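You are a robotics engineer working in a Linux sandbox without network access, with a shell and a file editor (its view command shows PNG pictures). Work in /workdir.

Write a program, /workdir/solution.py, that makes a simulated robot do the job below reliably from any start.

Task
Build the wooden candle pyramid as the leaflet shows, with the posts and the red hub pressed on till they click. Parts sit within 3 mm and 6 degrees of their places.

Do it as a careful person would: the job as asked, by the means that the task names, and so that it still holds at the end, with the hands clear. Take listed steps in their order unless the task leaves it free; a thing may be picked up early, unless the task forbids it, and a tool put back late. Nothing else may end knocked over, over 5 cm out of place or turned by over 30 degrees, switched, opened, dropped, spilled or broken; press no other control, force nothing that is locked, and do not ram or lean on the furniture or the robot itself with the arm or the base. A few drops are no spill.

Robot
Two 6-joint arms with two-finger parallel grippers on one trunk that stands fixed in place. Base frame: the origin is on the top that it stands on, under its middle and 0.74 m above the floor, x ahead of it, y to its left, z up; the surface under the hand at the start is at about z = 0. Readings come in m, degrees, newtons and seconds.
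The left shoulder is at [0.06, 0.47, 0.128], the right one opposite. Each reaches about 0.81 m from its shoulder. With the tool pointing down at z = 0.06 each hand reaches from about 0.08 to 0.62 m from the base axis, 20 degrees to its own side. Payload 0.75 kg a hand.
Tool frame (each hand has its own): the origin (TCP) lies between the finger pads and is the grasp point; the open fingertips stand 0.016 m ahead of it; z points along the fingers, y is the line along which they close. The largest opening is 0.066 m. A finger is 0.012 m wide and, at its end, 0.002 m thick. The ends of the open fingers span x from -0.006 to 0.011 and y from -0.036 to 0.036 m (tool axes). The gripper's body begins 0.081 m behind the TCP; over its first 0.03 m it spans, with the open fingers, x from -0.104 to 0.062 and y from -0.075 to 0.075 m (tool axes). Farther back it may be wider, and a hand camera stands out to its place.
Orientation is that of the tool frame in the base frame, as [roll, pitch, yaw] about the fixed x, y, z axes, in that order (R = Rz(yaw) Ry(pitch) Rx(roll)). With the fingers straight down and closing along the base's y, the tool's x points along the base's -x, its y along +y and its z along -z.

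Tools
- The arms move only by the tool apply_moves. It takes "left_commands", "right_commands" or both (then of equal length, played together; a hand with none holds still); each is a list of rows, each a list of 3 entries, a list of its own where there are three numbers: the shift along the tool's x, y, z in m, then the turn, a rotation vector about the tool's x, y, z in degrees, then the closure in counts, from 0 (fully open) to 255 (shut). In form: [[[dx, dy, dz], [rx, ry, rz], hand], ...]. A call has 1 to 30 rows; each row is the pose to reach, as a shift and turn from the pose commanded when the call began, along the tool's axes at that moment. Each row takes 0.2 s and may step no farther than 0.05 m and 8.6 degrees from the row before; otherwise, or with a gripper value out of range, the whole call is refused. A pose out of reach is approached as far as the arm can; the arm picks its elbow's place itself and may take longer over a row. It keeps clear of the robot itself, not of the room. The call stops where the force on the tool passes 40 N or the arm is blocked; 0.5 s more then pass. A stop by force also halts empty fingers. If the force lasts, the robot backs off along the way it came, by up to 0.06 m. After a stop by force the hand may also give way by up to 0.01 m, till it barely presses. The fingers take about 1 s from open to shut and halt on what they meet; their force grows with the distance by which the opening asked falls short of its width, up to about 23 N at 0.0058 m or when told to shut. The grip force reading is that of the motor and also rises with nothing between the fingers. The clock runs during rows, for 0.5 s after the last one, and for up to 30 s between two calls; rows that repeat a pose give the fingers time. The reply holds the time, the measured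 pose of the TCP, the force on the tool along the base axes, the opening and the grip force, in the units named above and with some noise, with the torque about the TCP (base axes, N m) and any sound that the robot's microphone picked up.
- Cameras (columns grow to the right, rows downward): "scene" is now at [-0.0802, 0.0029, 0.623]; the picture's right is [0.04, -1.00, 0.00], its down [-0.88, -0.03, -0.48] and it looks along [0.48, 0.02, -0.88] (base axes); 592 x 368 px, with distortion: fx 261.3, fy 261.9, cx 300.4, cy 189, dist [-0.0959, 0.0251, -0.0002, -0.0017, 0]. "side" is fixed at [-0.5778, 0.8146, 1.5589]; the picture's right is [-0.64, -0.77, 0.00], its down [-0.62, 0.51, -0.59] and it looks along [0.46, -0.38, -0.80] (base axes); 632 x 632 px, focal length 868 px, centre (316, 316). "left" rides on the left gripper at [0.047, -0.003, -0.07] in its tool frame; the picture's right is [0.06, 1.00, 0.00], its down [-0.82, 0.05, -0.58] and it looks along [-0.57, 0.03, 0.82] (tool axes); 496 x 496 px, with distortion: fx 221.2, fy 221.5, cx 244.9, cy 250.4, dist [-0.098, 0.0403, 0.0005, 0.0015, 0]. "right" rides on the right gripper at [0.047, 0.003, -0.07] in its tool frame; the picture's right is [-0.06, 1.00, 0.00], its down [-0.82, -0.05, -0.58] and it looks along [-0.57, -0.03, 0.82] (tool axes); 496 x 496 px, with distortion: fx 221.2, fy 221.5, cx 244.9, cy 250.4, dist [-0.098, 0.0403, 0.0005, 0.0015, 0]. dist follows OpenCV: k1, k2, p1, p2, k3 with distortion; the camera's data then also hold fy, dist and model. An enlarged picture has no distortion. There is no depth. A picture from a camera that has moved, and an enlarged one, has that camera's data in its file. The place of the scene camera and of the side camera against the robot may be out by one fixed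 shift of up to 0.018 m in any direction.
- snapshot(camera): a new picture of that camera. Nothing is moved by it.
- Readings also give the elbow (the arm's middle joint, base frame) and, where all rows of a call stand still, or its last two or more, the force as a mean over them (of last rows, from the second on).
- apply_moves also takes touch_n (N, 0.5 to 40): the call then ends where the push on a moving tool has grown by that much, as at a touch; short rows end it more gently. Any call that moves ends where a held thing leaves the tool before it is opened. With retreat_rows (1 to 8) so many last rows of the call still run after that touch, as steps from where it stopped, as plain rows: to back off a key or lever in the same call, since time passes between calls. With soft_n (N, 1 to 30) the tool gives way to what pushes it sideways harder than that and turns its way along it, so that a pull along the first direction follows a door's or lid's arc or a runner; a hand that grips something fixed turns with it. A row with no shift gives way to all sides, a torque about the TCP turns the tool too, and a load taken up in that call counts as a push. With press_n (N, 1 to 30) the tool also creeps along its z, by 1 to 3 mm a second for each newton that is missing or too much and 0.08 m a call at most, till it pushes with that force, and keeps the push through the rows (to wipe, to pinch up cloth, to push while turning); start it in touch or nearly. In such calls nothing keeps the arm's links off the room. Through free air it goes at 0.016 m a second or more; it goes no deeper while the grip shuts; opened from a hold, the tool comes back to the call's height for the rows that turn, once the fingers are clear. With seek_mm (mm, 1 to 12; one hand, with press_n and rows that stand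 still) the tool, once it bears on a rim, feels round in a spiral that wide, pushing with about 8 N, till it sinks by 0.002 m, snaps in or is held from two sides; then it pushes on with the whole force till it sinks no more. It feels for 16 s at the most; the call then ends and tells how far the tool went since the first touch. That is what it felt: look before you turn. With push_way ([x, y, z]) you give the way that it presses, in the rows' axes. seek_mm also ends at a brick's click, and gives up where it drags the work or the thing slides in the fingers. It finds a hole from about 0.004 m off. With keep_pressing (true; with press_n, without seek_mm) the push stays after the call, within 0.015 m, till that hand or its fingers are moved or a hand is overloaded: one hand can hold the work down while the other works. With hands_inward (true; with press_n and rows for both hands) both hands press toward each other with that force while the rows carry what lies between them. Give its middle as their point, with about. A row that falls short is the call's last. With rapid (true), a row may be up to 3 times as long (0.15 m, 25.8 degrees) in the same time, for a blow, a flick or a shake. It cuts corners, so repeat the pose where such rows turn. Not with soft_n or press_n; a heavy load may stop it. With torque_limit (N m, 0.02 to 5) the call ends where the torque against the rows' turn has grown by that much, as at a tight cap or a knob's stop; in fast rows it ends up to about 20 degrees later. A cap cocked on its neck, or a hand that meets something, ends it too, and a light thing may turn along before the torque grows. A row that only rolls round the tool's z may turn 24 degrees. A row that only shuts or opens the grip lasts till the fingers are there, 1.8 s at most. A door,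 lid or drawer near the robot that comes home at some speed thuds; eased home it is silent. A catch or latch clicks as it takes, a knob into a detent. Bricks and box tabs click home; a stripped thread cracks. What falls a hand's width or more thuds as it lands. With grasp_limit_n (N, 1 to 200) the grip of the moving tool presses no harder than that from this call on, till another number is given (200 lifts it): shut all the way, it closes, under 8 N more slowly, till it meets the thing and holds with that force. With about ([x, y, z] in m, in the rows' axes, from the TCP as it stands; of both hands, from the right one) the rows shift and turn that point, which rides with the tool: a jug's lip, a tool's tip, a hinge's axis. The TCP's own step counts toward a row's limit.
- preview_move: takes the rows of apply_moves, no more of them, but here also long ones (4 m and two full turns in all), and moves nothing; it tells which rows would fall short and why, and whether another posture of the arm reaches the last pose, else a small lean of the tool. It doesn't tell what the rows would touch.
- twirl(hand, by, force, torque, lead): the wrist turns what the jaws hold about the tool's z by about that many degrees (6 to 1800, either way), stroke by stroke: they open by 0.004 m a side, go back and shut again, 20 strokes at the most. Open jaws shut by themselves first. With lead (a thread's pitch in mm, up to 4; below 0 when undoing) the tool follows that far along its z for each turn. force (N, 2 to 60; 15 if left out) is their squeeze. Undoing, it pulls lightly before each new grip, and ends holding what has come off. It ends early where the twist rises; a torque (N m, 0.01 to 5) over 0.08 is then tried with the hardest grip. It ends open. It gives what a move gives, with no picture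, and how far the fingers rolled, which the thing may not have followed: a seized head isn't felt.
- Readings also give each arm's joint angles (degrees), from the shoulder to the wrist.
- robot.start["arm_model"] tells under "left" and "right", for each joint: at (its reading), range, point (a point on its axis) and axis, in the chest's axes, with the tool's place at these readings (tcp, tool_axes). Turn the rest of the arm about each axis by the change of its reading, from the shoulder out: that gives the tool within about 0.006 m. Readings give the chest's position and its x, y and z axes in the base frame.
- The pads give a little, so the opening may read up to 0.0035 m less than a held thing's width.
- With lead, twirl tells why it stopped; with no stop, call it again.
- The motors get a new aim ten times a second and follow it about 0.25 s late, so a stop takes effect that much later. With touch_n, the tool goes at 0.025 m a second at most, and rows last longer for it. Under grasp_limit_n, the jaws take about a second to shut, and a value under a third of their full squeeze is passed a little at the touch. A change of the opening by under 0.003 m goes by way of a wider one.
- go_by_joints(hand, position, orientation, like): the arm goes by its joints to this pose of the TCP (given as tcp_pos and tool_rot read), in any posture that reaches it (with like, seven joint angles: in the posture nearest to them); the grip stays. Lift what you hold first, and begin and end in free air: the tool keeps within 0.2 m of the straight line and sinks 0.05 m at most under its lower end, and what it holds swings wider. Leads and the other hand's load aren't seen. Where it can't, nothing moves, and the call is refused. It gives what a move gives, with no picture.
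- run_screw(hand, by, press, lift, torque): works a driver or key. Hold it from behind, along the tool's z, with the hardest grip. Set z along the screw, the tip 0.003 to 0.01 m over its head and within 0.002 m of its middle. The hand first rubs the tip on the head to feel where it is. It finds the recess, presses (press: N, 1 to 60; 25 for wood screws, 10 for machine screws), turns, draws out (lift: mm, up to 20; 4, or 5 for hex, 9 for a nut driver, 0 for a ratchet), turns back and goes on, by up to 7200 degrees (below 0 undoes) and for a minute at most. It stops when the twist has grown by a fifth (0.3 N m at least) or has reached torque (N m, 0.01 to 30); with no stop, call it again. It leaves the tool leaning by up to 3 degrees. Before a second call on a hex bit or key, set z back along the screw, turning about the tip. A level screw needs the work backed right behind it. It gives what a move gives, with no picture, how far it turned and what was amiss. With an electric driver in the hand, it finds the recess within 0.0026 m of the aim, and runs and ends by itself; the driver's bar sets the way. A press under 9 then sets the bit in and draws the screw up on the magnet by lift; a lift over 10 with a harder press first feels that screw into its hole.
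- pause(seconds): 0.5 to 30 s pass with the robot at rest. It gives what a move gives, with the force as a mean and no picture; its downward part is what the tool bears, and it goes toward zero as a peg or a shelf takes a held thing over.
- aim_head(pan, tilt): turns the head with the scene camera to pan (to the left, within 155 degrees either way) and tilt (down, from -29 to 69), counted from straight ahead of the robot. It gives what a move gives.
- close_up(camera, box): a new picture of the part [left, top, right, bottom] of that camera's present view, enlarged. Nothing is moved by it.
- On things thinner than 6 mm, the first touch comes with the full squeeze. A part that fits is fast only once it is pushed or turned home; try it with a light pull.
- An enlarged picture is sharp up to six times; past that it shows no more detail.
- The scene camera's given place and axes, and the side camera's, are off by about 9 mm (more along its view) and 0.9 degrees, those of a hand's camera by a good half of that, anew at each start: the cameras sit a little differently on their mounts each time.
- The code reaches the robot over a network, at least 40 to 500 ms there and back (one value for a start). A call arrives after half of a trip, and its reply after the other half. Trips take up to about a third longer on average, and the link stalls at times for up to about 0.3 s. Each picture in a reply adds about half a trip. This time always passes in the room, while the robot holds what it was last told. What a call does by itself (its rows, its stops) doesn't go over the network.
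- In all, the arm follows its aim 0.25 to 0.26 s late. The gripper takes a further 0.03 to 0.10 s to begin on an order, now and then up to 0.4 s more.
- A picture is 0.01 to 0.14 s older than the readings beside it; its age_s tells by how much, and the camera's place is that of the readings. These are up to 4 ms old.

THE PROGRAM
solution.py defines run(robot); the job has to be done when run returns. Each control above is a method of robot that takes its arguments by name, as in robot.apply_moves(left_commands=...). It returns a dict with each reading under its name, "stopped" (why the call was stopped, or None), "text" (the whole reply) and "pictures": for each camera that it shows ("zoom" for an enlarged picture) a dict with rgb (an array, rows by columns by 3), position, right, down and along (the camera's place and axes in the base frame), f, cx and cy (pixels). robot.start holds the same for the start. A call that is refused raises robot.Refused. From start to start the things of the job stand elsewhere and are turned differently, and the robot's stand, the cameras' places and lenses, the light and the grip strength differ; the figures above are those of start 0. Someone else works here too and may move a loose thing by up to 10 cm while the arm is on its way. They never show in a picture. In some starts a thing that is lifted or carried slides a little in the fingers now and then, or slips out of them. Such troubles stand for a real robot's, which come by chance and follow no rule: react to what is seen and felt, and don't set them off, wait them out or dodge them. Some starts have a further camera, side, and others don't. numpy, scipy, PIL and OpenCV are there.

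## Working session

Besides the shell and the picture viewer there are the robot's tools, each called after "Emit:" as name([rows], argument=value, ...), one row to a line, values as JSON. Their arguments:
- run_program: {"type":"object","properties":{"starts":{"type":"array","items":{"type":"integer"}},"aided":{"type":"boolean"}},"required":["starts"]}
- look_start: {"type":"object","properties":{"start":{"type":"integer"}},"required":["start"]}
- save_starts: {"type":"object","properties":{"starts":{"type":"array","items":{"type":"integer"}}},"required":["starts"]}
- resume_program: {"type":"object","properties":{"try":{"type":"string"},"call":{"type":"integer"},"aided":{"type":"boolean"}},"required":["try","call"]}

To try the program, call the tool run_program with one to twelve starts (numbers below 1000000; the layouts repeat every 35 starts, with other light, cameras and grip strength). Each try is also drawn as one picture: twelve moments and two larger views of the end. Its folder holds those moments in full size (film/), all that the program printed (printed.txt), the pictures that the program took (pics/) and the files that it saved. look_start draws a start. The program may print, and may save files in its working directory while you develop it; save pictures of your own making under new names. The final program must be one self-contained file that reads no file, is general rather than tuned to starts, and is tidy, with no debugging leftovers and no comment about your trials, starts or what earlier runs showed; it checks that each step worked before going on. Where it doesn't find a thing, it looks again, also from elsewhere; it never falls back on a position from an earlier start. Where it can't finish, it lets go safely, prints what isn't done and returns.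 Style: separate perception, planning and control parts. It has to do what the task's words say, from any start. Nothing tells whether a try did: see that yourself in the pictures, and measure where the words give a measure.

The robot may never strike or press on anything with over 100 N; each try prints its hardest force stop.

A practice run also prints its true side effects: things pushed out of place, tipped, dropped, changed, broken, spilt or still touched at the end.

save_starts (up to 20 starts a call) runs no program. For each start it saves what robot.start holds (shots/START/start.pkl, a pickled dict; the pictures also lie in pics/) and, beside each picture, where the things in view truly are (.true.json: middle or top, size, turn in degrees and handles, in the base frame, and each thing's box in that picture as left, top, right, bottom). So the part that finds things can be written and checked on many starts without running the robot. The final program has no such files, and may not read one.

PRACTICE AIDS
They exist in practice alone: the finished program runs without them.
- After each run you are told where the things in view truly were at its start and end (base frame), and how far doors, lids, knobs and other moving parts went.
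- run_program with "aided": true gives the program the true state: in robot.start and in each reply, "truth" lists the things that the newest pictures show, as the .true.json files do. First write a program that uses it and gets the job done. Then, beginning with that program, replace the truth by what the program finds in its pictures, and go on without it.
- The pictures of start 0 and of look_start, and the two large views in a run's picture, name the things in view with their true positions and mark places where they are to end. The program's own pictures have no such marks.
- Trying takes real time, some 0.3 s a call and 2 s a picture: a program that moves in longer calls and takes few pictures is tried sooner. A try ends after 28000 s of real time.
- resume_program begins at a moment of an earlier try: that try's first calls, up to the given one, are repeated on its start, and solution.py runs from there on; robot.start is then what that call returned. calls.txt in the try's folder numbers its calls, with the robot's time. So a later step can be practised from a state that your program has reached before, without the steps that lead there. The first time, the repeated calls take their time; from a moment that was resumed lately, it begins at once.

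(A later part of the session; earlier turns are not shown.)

View /tmp/a.png

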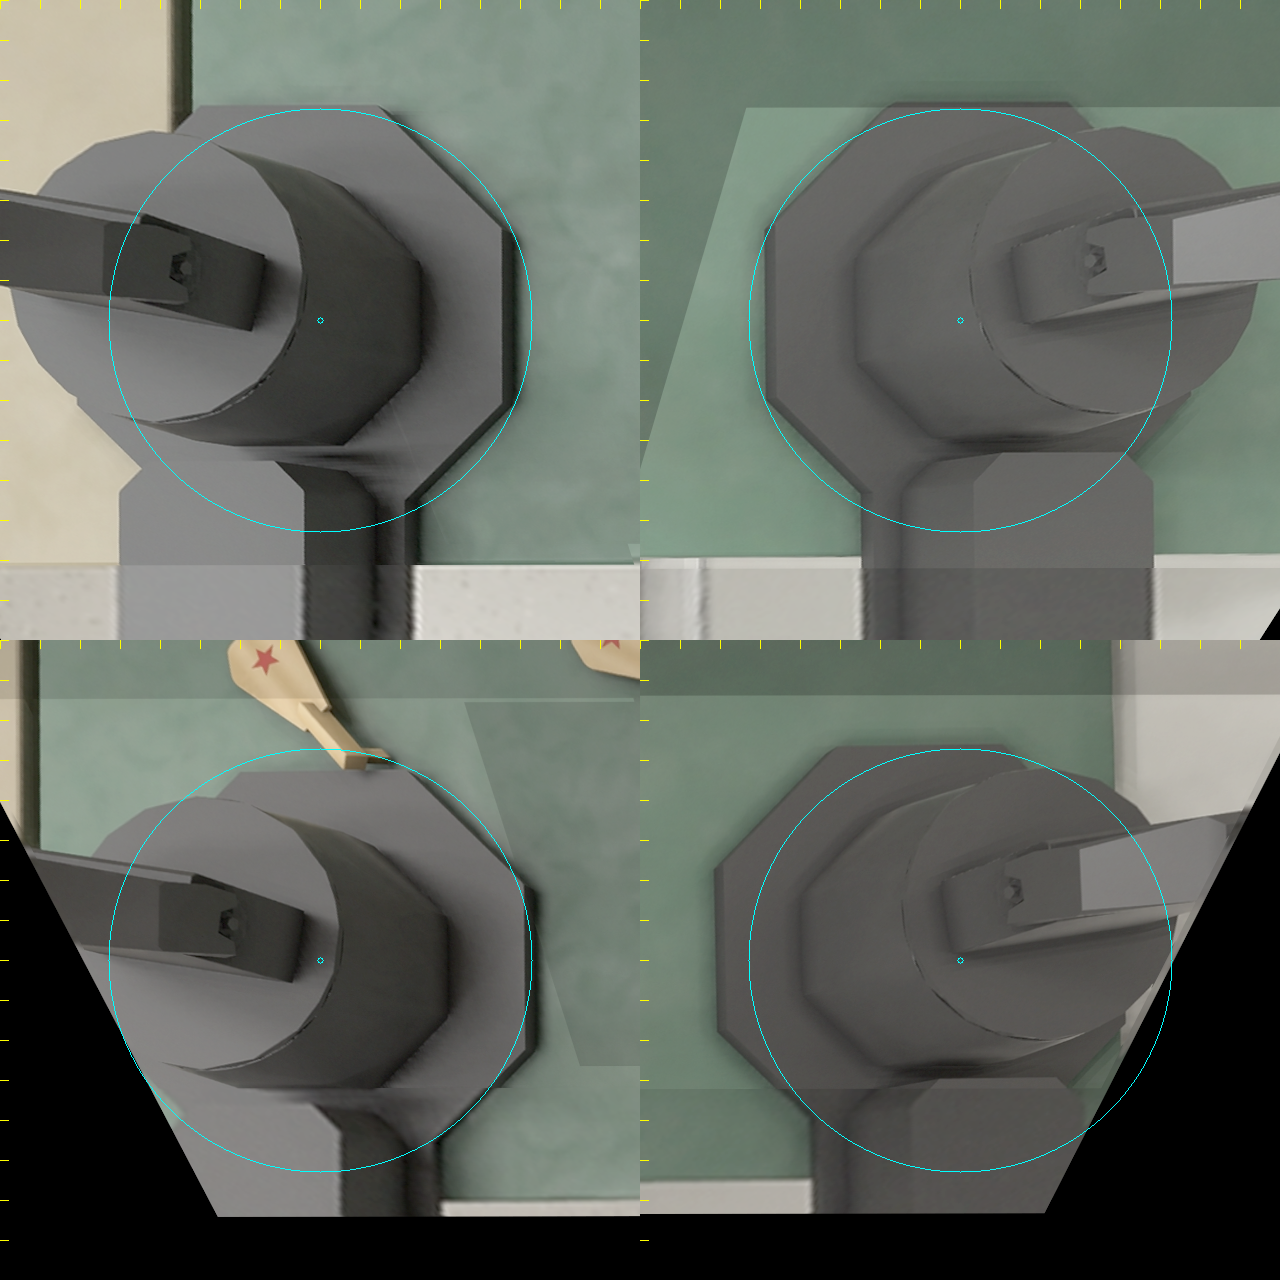

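```bash
cd /workdir; wc -l src/*.py; cat src/n_skills.py
```

```text
   122 src/a_geometry.py
   149 src/b_solids.py
   199 src/c_parts.py
   207 src/d_vision.py
    71 src/e_arm.py
   218 src/f_belief.py
   191 src/g_eyes.py
   242 src/h_survey.py
   155 src/j_space.py
   356 src/k_plan.py
   189 src/m_control.py
   241 src/n_skills.py
   171 src/o_job.py
  2511 total


# ======================================================================================
# Control: the skills. Each checks its outcome and raises a Setback if it is not as planned.
# ======================================================================================

class Worker:
    # Doubts about a part in the hand, as shifts and turns of the tool.
    GRASPED, CARRIED, SLID = (1.2, 1, 1.2, 2, 3, 2), (0.3, 0.1, 0.3, 0.2, 0.6, 0.2), (3, 1, 3, 3, 7, 3)
    BUMPED, LET_GO = (0.8, 0.3, 0.8, 1, 3.5, 1), (1.5, 1.5, 3, 3, 3, 3)
    SIDEWAYS_JOINTS = np.array([1, 0, 0, 1, 0, 1], bool)
    # Where to aim, along and across the arm, on each try at a seat.
    ASIDES = ((-0.2, 0), (-0.9, 0), (0.5, 0), (-0.3, 0.8), (-0.3, -0.8), (1.3, 0), (-1.5, 0.6), (-1.2, -0.8))

    def __init__(self, rig, scene, eyes, survey, planner):
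        self.rig, self.scene, self.eyes, self.survey, self.planner = rig, scene, eyes, survey, planner

    # ---- Getting about

    def travel(self, hand, joints, margin=14):
        route = self.planner.roadway(hand).route(hand.joints(), joints, margin)
        if route is None:
            raise Setback(f'the {hand.name} arm has no free way')
        hand.travel(route)
        if hand.load:
            hand.load.loosen(self.CARRIED, np.eye(4))

    def go(self, hand, tool, margin=14):
        self.travel(hand, hand.kinematics.solve(tool, False), margin)

    def park(self, *hands):
        for hand in hands:
            if np.abs(hand.joints() - hand.parking).max() > 8:
                self.travel(hand, hand.parking)

    def back_off(self, hand):
        """After a setback: finds out whether the load is still there, and draws back into free air."""
        if hand.load:
            hand.relax()
            if hand.gap < 3:
                self.scene.forget(hand.load)
                hand.load = None
            elif seat := self.scene.seat_of(hand.load):
                self.leave(hand, seat)
        for way in [Z] * 3 if hand.load else [-hand.world()[:3, 2]] * 2:
            if self.planner.roadway(hand).room(hand.joints()) < 8:
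                with contextlib.suppress(Setback):
                    hand.glide(moved(hand.world(), 25 * way), 8)

    # ---- Taking a part

    def reach_for(self, move):
        """Brings the open fingers round the part, looking at it twice on the way."""
        hand, part = move.hand, move.part
        planned = part.world() @ move.hold
        hand.set_gap(min(move.grip.gap, hand.opening))
        self.go(hand, planned @ shift(z=-STAND_OFF))
        hand.set_gap(move.grip.gap)
        if not self.eyes.look(hand.camera, part):
            self.scene.forget(part)
            self.survey.search(hand.camera, self.survey.overview(hand.camera))
            raise Setback(f'the {part.kind.name} is not where it was')
        tool = part.world() @ move.hold
        if self.planner.space(hand, move.grip.gap, part, leeway=2).room_along(tool, -STAND_OFF * tool[:3, 2]) < 0:
            raise Setback(f'there is no room to take the {part.kind.name} this way')
        if norm(difference(planned, tool)) > 8:
            self.go(hand, tool @ shift(z=-STAND_OFF))
        hand.approach(tool @ shift(z=-18), 14 * tool[:3, 2])
        self.eyes.look(hand.camera, part)
        goal = (part.world() @ move.hold)[:3, 3]
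        for _ in range(2):
            if norm(goal - hand.world()[:3, 3]) > 2.5:
                hand.stroke(goal - hand.world()[:3, 3])
        if norm(goal - hand.world()[:3, 3]) > 6:
            self.withdraw(hand)
            raise Setback(f'the fingers did not get round the {part.kind.name}')

    def pick(self, move):
        hand, part = move.hand, move.part
        self.reach_for(move)
        hand.set_gap(0)
        if hand.gap < 3:
            self.scene.forget(part)
            hand.set_gap(move.grip.gap)
            raise Setback(f'the fingers missed the {part.kind.name}')
        hand.load = part.put(hand, inverse(hand.world()) @ part.world(), self.GRASPED, np.eye(4))
        part.slack = (self.SLID, np.eye(4))
        hand.glide(moved(hand.world(), Z * LIFT), 8)
        self.check_load(hand, self.eyes.frame(hand.camera, [part]), squarings(part.kind, move.hold))

    def check_load(self, hand, view, changes=(np.eye(4),)):
        part = hand.load
        further = [change @ slide for change in changes for slide in slides(part.frame @ change)]
        if hand.gap < 3 or not any(self.eyes.measure(hand.camera, view, part, some) for some in (changes, further)):
            raise Setback(f'the {part.kind.name} is not in the hand as it should be')

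    # ---- Fitting it

    def watch(self, hand, seat, afresh=False):
        """Measures the load and what it is to go onto in one picture; afresh, if that may have been disturbed."""
        base = self.scene.one(BASE)
        if afresh:
            base.loosen((0.5, 0.5, 0, 0, 0, 0.3))
            self.scene.right_rotor()
        view = self.eyes.frame(hand.camera, [hand.load, seat.parent])
        self.check_load(hand, view)
        if seat.kind is HUB:
            self.eyes.measure(hand.camera, view, base)
        measure = self.eyes.measure_turning if afresh and seat.parent is not base else self.eyes.measure
        if not measure(hand.camera, view, seat.parent):
            raise Setback(f'the {seat.parent.kind.name} is not where it was')

    def watch_from_aside(self, hand, seat):
        shaft = self.scene.all(TURNTABLE) if seat.kind is CROSSBAR else []
        self.eyes.glance(self.rig.head, [seat.parent, hand.load, *shaft])

    def goal(self, hand, seat, offset):
        """The load's frame at this offset from its seat. Over the shaft, the crossbar goes by the shaft's tip."""
        if seat.kind is CROSSBAR and offset[2] > rim_height(CROSSBAR):
            offset = offset + (carry(self.scene.one(TURNTABLE).world(), Z * SHAFT_TOP) - seat.world()[:3, 3]) * (1, 1, 0)
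        return moved(seat.nearest(hand.load.world()), offset)

    def miss(self, hand, seat, offset=0 * Z):
        """How the load lies against its goal: shifts and turns, along and across the arm and up."""
        part, goal, axes = hand.load.world(), self.goal(hand, seat, offset), rot(Z * hand.arm.joints[0])
        return np.r_[(part[:3, 3] - goal[:3, 3]) @ axes, rotvec(part @ inverse(goal)) @ axes]

    def line_up(self, hand, seat, offset, run_up):
        """Approaches the place just over the seat again and again, till the load is in line."""
        keep = False
        for attempt, aim in enumerate(np.linspace(0.5, 1.2, 15)):
            hand.approach(self.goal(hand, seat, offset) @ inverse(hand.load.frame), -run_up * Z, keep)
            if attempt == 0:
                self.watch(hand, seat)
                self.watch_from_aside(hand, seat)
            along, across, up, roll, pitch, yaw = np.abs(self.miss(hand, seat, offset))
            sideways = across < aim and roll < 1.5 and yaw < (aim if seat.kind is CROSSBAR else 1.5)
            if sideways and along < 1.2 * aim and pitch < 1.5 and up < 3:
                break
            keep = self.SIDEWAYS_JOINTS & sideways

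    def enter(self, hand, seat, rim, run_up=14):
        """Lowers the load past the rim. Where it bears on the rim, it looks again and tries a little to the side."""
        held = hand.load.frame
        for aside in self.ASIDES:
            self.line_up(hand, seat, rot(Z * hand.arm.joints[0]) @ (*aside, rim + 4.5), run_up)
            hand.stroke(-Z * (self.miss(hand, seat)[2] - rim + 6))
            if self.miss(hand, seat)[2] < rim - 3.3:
                return
            hand.glide(moved(hand.world(), Z * run_up), 5)
            hand.load.loosen(self.BUMPED, shift(z=FINGER_TIP / 2))
            self.watch(hand, seat, True)
            if norm(difference(held, hand.load.frame)[3:]) > 10:
                raise Setback(f'the {seat.kind.name} has turned in the fingers')
        raise Setback(f'the {seat.kind.name} would not go in')

    def press_home(self, hand, seat):
        clicks = self.rig.clicks
        try:
            hand.stroke(-Z * (self.miss(hand, seat)[2] + 2))
            for _ in range(10 if HANDLING[seat.kind].clicks else 3):
                if self.rig.clicks > clicks or not HANDLING[seat.kind].clicks and self.miss(hand, seat)[2] < 1:
                    break
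                hand.stroke(-3 * Z)
        finally:
            seat.clicked = self.rig.clicks > clicks

    def fit(self, hand, seat, frame):
        kind, height = seat.kind, rim_height(seat.kind)
        planned = frame @ inverse(hand.load.frame)
        self.go(hand, moved(planned, Z * (height + 27)))
        self.watch(hand, seat, True)
        self.survey.search_seats(hand.camera)
        if seat.part:
            raise Setback(f'there is a {kind.name} in that seat already')
        if norm(difference(planned, seat.nearest(frame) @ inverse(hand.load.frame))) > 15:
            raise Setback(f'the {kind.name} or its seat has shifted')
        if kind is CROSSBAR:
            self.enter(hand, seat, height)
            hand.glide(moved(seat.nearest(frame), Z * 28) @ inverse(hand.load.frame), 6)
        self.enter(hand, seat, HANDLING[kind].rim, 10 if kind is CROSSBAR else 14)
        self.press_home(hand, seat)
        if not seat.clicked:
            self.watch(hand, seat)
        if not seat.clicked and not seat.holds(hand.load):
            raise Setback(f'the {kind.name} did not go home')
        self.leave(hand, seat)

    def set_down(self, hand, frame):
        """Puts the load on the table. If it is let go leaning, it has to be found again."""
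        part = hand.load
        self.go(hand, moved(frame, Z * LIFT) @ inverse(part.frame))
        self.eyes.look(hand.camera, part)
        hand.approach(moved(frame, Z * 10) @ inverse(part.frame), -14 * Z)
        hand.stroke(-Z * (part.kind.lowest(part.world()) + 2.5), 4)
        if part.kind.leans(frame).min() < 3:
            return self.leave(hand)
        self.let_go(hand)
        self.scene.forget(part)
        return self.withdraw(hand)

    # ---- Letting go

    def let_go(self, hand, seat=None):
        part, gap = hand.load, self.planner.held_grip(hand, seat is not None).gap
        hand.relax()
        part.put(None, seat.nearest(part.world()) if seat else part.world(), self.LET_GO)
        self.scene.settle(part, self.LET_GO)
        hand.load = None
        hand.set_gap(gap)

    def withdraw(self, hand):
        hand.glide(hand.world() @ shift(z=-STAND_OFF), 10)

    def leave(self, hand, seat=None):
        """Opens the fingers, draws back and looks whether the part has stayed."""
        part = hand.load
        self.let_go(hand, seat)
        if part.kind is VANE and self.scene.rides(part):
            self.swing(hand, part)
        self.look_back(hand, part)

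    def crank(self, move):
        self.reach_for(move)
        self.swing(move.hand, move.part)
        self.look_back(move.hand, move.part)

    def swing(self, hand, part):
        """With the open fingers round a part on the rotor, brings the next free seat round."""
        tools = self.planner.swing(hand, moved(hand.world(), Z), part.kind)[1]
        if tools:
            before = hand.world()
            hand.move([hand.motor_joints(tool) for tool in tools], 0.15)
            self.scene.one(TURNTABLE).change(spin(rotvec(hand.world() @ inverse(before))[2]))

    def look_back(self, hand, part):
        self.withdraw(hand)
        if not self.eyes.look(hand.camera, part):
            self.scene.forget(part)
            raise Setback(f'the {part.kind.name} did not stay where it was put')
        self.scene.settle(part, (0.5, 0.5, 0.5, 1, 1, 1))
```

```bash
cd /workdir; cat src/m_control.py
```

```text
# ======================================================================================
# Control: the link to the robot, and the hands
# ======================================================================================

class Setback(Exception):
    """A step did not go as planned."""


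class Rig:
    """Every call goes through here, so that the belief follows the readings."""

    def __init__(self, robot):
        self.robot, self.belief, self.reading, self.clicks = robot, Belief(), robot.start, 0
        self.hands = {name: Hand(self, name) for name in SIDES}
        picture = robot.start['pictures']['scene']
        mast = Body(self.belief).put(None, np.eye(4), (8, 8, 8, 0.1, 0.1, 0.1))
        self.head = Camera(self.belief, 'scene', picture).put(mast, np.eye(4), (6, 6, 9, 1, 1, 1))
        self.head.link = camera_frame(picture)

    def call(self, name, **arguments):
        try:
            reply = getattr(self.robot, name)(**arguments)
        except self.robot.Refused as refusal:
            raise Setback(f'{name} was refused: {refusal}') from refusal
        self.clicks += any(sound in reply['text'] for sound in ('heard: snap', 'heard: click'))
        if 'left_tcp_pos' in reply:
            self.reading = reply
            for hand in self.hands.values():
                hand.follow(hand.read_pose())
        return reply


class Hand(Body):
    """One gripper. Poses given to it are true ones; it allows for offsets, sag and friction."""

    FULL_GAP = 66
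    WANDER = (0.5, 0.5, 0.5, 0.2, 0.2, 0.2)
    RUN_UP = np.array([0, 0.8, 0.8, 0, 0, 0])

    def __init__(self, rig, name):
        super().__init__(rig.belief)
        self.rig, self.name, self.kinematics = rig, name, Kinematics(SIDES[name])
        self.parking = np.array([-8.0 * SIDES[name], -8, 72, 0, 100, 0])
        self.arm = Linkage(rig.belief, self.kinematics)
        self.put(self.arm, np.eye(4), self.WANDER)
        self.link = shift(0.9, 0.2, 0.9)
        self.follow(self.read_pose())
        picture = rig.reading['pictures'][name]
        self.camera = Camera(rig.belief, name, picture).put(self, np.eye(4), (5, 5, 5, 0.5, 0.5, 0.5))
        self.camera.link = inverse(self.read_pose()) @ camera_frame(picture)
        self.drag, self.learnt = np.zeros(6), np.zeros((2, 6))
        self.order, self.adrift, self.closure, self.load = self.read_pose(), True, 0, None

    def read(self, what):
        return np.array(self.rig.reading[f'{self.name}_{what}'], float)

    def read_pose(self):
        return pose(Rotation.from_euler('xyz', self.read('tool_rot'), degrees=True).as_matrix(), 1000 * self.read('tcp_pos'))

    @property
    def gap(self):
        return round(1000 * float(self.read('finger_gap')), 1)

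    @property
    def opening(self):
        """The gap that was last asked for."""
        return self.FULL_GAP * (1 - self.closure / 255)

    def follow(self, read_pose):
        joints = self.kinematics.solve(read_pose, False)
        self.fade(np.exp(-max(np.abs(joints - self.arm.joints).max() - 0.2, 0) / 25), self.WANDER)
        self.arm.joints = joints

    def joints(self):
        """The posture in which an ideal arm would hold the tool where this one does."""
        return self.kinematics.solve(self.world(), False)

    def shapes(self):
        tool = self.world()
        frames = self.kinematics.frames(self.arm.joints + self.arm.offsets)
        return [(make_fingers(round(2 * self.gap) / 2), tool), (PALM, tool), *zip(LINKS, frames)]

    def take_over(self):
        """If the commanded pose is only roughly known, sets it anew where the hand is. Only in free air."""
        if self.adrift:
            order = self.kinematics.forward(self.arm.joints - self.lag(self.arm.joints))
            with contextlib.suppress(Setback):
                self.rig.call('go_by_joints', hand=self.name, position=list(order[:3, 3] / 1000),
                              orientation=list(Rotation.from_matrix(order[:3, :3]).as_euler('xyz', degrees=True)),
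                              like=list(self.read('joint angles')))
                self.order, self.adrift = order, False

    def send(self, orders):
        """Plays commanded poses, as the motors read them."""
        for first in range(0, len(orders), 30):
            steps = [difference(self.order, order) for order in orders[first:first + 30]]
            rows = [[list(step[:3] / 1000), list(step[3:]), self.closure] for step in steps]
            reply = self.rig.call('apply_moves', **{f'{self.name}_commands': rows})
            self.order = orders[first + len(rows) - 1]
            trouble = reply['stopped'] or next((key for key in reply if 'out of reach' in key), None)
            if trouble:
                self.order, self.adrift = self.read_pose(), True
                raise Setback(trouble)

    def lag(self, joints):
        """How far from its aim each joint rests, through sag and the friction of its last motion."""
        lever = norm((carry(self.kinematics.forward(joints), -110 * Z) - self.kinematics.shoulder)[:2]) / 1000
        sag, friction = np.array([(0, 2.2 * lever, 0.47, 0, 0.1, 0), (0.12, 0.2 + 1.25 * lever, 0.52, 0.16, 0.16, 0.17)])
        return sag - friction * self.drag + (self.learnt * (1 + np.outer((1, -1), self.drag)) / 2).sum(0)

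    def motor_joints(self, tool):
        """What the joints read when the true tool is at this pose."""
        return self.kinematics.solve(tool @ inverse(self.link @ self.frame), False) - self.arm.offsets

    def lead(self, postures):
        """The aims that bring the joints through these readings."""
        aims = []
        for last, joints in zip([self.arm.joints] + postures, postures):
            self.drag = np.clip(self.drag + (joints - last) / 0.12, -1, 1)
            aims.append(joints - self.lag(joints))
        return aims

    def play(self, aims):
        orders = [self.order]
        for aim in aims:
            step = difference(orders[-1], self.kinematics.forward(aim))
            count = int(max(norm(step[:3]) / 48, norm(step[3:]) / 8.3)) + 1
            orders += [nudge(orders[-1], step * (k + 1) / count) for k in range(count)]
        self.send(orders[1:])

    def move(self, postures, rate=0.3, keep=False):
        """Goes through these postures in free air, and learns from where it comes to rest.

        The joints marked in keep return to the aims that they have, so that friction holds them."""
        aim, drag = self.kinematics.solve(self.order, False), self.drag
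        aims = [np.where(keep, aim + joints - postures[-1], new) for joints, new in zip(postures, self.lead(postures))]
        self.drag = np.where(keep, drag, self.drag)
        self.play(aims + aims[-1:])
        miss = np.where(keep | self.adrift, 0, np.clip(self.arm.joints - postures[-1], -1, 1))
        self.learnt = self.learnt + rate * miss * (np.outer((1, -1), self.drag) > 0.5)

    def approach(self, tool, way, keep=False):
        """Comes to the pose along this way, with a run-up that takes up the big joints' friction."""
        goal = self.motor_joints(tool)
        change = goal - self.motor_joints(moved(tool, -way))
        start = goal - np.where(change < -0.3 * self.RUN_UP, -1, 1) * np.maximum(np.abs(change), self.RUN_UP)
        self.move([start, start, goal], 0.4, keep)

    def stroke(self, way, stride=5):
        """Shifts the command straight on, perhaps into contact; joints with no part in it stay put."""
        now = self.world()
        lead = self.kinematics.solve(self.order, False) - self.motor_joints(now)
        shares = np.linspace(0, 1, int(norm(way) / stride) + 2)[1:]
        aims = [lead + self.motor_joints(moved(now, way * share)) for share in shares]
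        self.play(aims + aims[-1:])

    def line(self, tool, stride):
        start = self.world()
        step = difference(start, tool)
        count = int(max(norm(step[:3]), 4 * norm(step[3:])) / stride) + 1
        return [nudge(start, step * (k + 1) / count) for k in range(count)]

    def glide(self, tool, stride=12):
        self.move([self.motor_joints(step) for step in self.line(tool, stride)])

    def travel(self, postures):
        """Follows a route, easing in and out of each leg."""
        self.take_over()
        tools, last = [], self.joints()
        for joints in postures:
            count = int(max(joint_travel(joints - last) / 30, np.abs(joints - last).max() / 6)) + 2
            shares = np.arange(1, count + 1) / count
            tools += [self.kinematics.forward(last + (joints - last) * share)
                      for share in shares - 0.06 * np.sin(2 * np.pi * shares)]
            last = joints
        self.move([self.motor_joints(tool) for tool in tools], 0.15)
        self.take_over()

    def set_gap(self, gap):
        closure = int(np.clip(round(255 * (1 - gap / self.FULL_GAP)), 0, 255))
        if closure != self.closure:
            self.closure = closure
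            self.send([self.order] * (2 + int(abs(gap - self.gap) / 12)))

    def relax(self):
        """Takes the push off the tool."""
        self.play(self.lead([self.arm.joints]) * 2)
```

```bash
cd /workdir; cat src/o_job.py
```

```text
# ======================================================================================
# The job
# ======================================================================================

class Job:
    """Works through the leaflet, always from what is known now, and looks again after every setback."""

    MOST_MOVES, MOST_SETBACKS, MOST_STALLS, TILT = 160, 40, 4, 63

    def __init__(self, robot):
        self.rig = Rig(robot)
        self.scene = Scene(self.rig)
        self.eyes, self.planner = Eyes(self.rig, self.scene), Planner(self.scene)
        self.survey = Survey(self.rig, self.scene, self.eyes)
        self.worker = Worker(self.rig, self.scene, self.eyes, self.survey, self.planner)
        self.hands = list(self.rig.hands.values())
        self.move, self.intent, self.sought = None, None, set()
        self.setbacks, self.fumbles, self.stalls, self.upset, self.done = 0, 0, 0, False, False

    # ---- Knowing where everything is

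    def prepare(self):
        """Clears the view, finds everything, and brings the hands' cameras and the head's into agreement."""
        for hand in self.hands:
            hand.travel([hand.parking])
        self.rig.call('aim_head', pan=0, tilt=self.TILT)
        self.survey.map_table(self.survey.overview(self.rig.head))
        self.find_lost()
        base = self.scene.one(BASE)
        if not self.scene.known(base):
            raise Setback('the base is nowhere to be seen')
        for hand in self.hands:
            self.eyes.find_mount(hand)
            for turn in (45, 0, -45):
                tool = self.planner.outlook(hand, base.world()[:3, 3], turn)
                if tool is not None:
                    self.worker.go(hand, tool, 25)
                    self.eyes.look(hand.camera, base)
            self.worker.park(hand)
        self.survey.map_table(self.survey.overview(self.rig.head))

    def find_lost(self):
        """Looks with the head: into the seats, straight ahead, and if need be to both sides."""
        self.survey.search_seats(self.rig.head)
        if not self.survey.sweep(self.rig.head, self.survey.overview(self.rig.head)):
            for pan in (35, -35):
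                self.rig.call('aim_head', pan=pan, tilt=self.TILT)
                if self.survey.sweep(self.rig.head, self.survey.overview(self.rig.head)):
                    break
            self.rig.call('aim_head', pan=0, tilt=self.TILT)
        self.sought = set(self.scene.lost())

    def look_about(self, kind):
        """Looks with the hands, behind the pyramid and all over the table, till a part of this kind is found."""
        low, high = self.scene.table
        points = [base.world()[:3, 3] + X * 60 for base in self.scene.all(BASE)]
        points += list(low + (high - low) * grid((0.65, 0.3), (0.2, 0.5, 0.8), [0]))
        for hand in self.hands:
            for point in points:
                wanted = self.scene.free(kind) and not self.scene.loose(kind)
                tool = self.planner.outlook(hand, point, 0) if wanted else None
                if tool is not None:
                    self.worker.go(hand, tool, 25)
                    self.survey.search_seats(hand.camera)
                    self.survey.search(hand.camera, self.survey.overview(hand.camera))
            self.worker.park(hand)

    def take_stock(self, kind, thorough):
        """Checks that all is where it was, and looks for what is not."""
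        doubts = self.survey.doubts() + (self.scene.loose(kind) if thorough else [])
        if doubts or thorough or set(self.scene.lost()) - self.sought:
            self.worker.park(*self.hands)
            self.survey.recheck(doubts)
            if self.scene.lost():
                self.find_lost()
        self.sought &= set(self.scene.lost())
        if not self.scene.all(BASE):
            self.stall('the base is nowhere to be seen')

    # ---- Building

    def kind_due(self):
        return (self.scene.free() or self.scene.seats[::-1])[0].kind

    def stall(self, reason):
        self.stalls += 1
        raise Setback(reason)

    def take_next(self):
        if not self.scene.free():
            self.worker.park(*self.hands)
        self.take_stock(self.kind_due(), self.stalls > 0)
        if self.scene.free() and not self.scene.loose(self.kind_due()):
            self.look_about(self.kind_due())
        self.done, kind = not self.scene.free(), self.kind_due()
        if self.done:
            return
        self.planner.leeway = 1.5 * self.stalls
        self.move = move = self.planner.next_move(kind)
        if move is None:
            self.stall(f'no {kind.name} can be brought to its place')
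        self.worker.park(*(hand for hand in self.hands if hand is not move.hand))
        self.fumbles, self.stalls, self.intent = 0, 0, (move.hand, move.part.world() @ move.hold)
        if move.part.parent is None:
            self.worker.pick(move)
        else:
            self.worker.crank(move)

    def put_load(self, hand):
        if self.fumbles == 2 or not self.scene.all(BASE):
            self.take_stock(hand.load.kind, True)
        fitting = hand.load.kind is self.kind_due() and not self.move.grip.spare and self.fumbles < 4
        place = self.planner.seat_for(hand) if fitting else None
        if place:
            self.intent = (hand, place[1] @ inverse(hand.load.frame))
            self.worker.fit(hand, *place)
        else:
            self.put_aside(hand)

    def put_aside(self, hand):
        spot = self.planner.spot_for(hand, None if self.fumbles else self.move.spot)
        if spot is None:
            self.stall(f'there is no place to put the {hand.load.kind.name}')
        self.intent = (hand, spot @ inverse(hand.load.frame))
        self.worker.set_down(hand, spot)

    def advance(self):
        loaded = [hand for hand in self.hands if hand.load]
        if loaded:
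            self.put_load(loaded[0])
        else:
            self.take_next()

    def retire(self):
        """Leaves both hands empty and clear."""
        for hand in self.hands:
            if hand.load:
                self.put_aside(hand)
        self.worker.park(*self.hands)

    def attempt(self, action):
        """Runs the action, after backing off from the last setback; tells whether it went as planned."""
        self.intent = None
        try:
            for hand in self.hands if self.upset else ():
                self.worker.back_off(hand)
            self.upset = False
            action()
        except Setback as setback:
            print(f'Setback: {setback}')
            self.setbacks, self.fumbles, self.upset = self.setbacks + 1, self.fumbles + 1, True
            if self.intent:
                self.planner.taboos[self.intent[0]].append(self.intent[1])
        return not self.upset

    def run(self):
        if any(self.attempt(self.prepare) for _ in range(3)):
            for _ in range(self.MOST_MOVES):
                if self.done or self.setbacks >= self.MOST_SETBACKS or self.stalls >= self.MOST_STALLS:
                    break
                self.attempt(self.advance)
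        clear = any(self.attempt(self.retire) for _ in range(5))
        missing = collections.Counter(seat.kind.name for seat in self.scene.free())
        undone = [f'fitting {count} x {name}' for name, count in missing.items()] + ['clearing the hands'] * (not clear)
        print('Not done: ' + ', '.join(undone) if undone else 'The pyramid is built.')


def run(robot):
    Job(robot).run()
```

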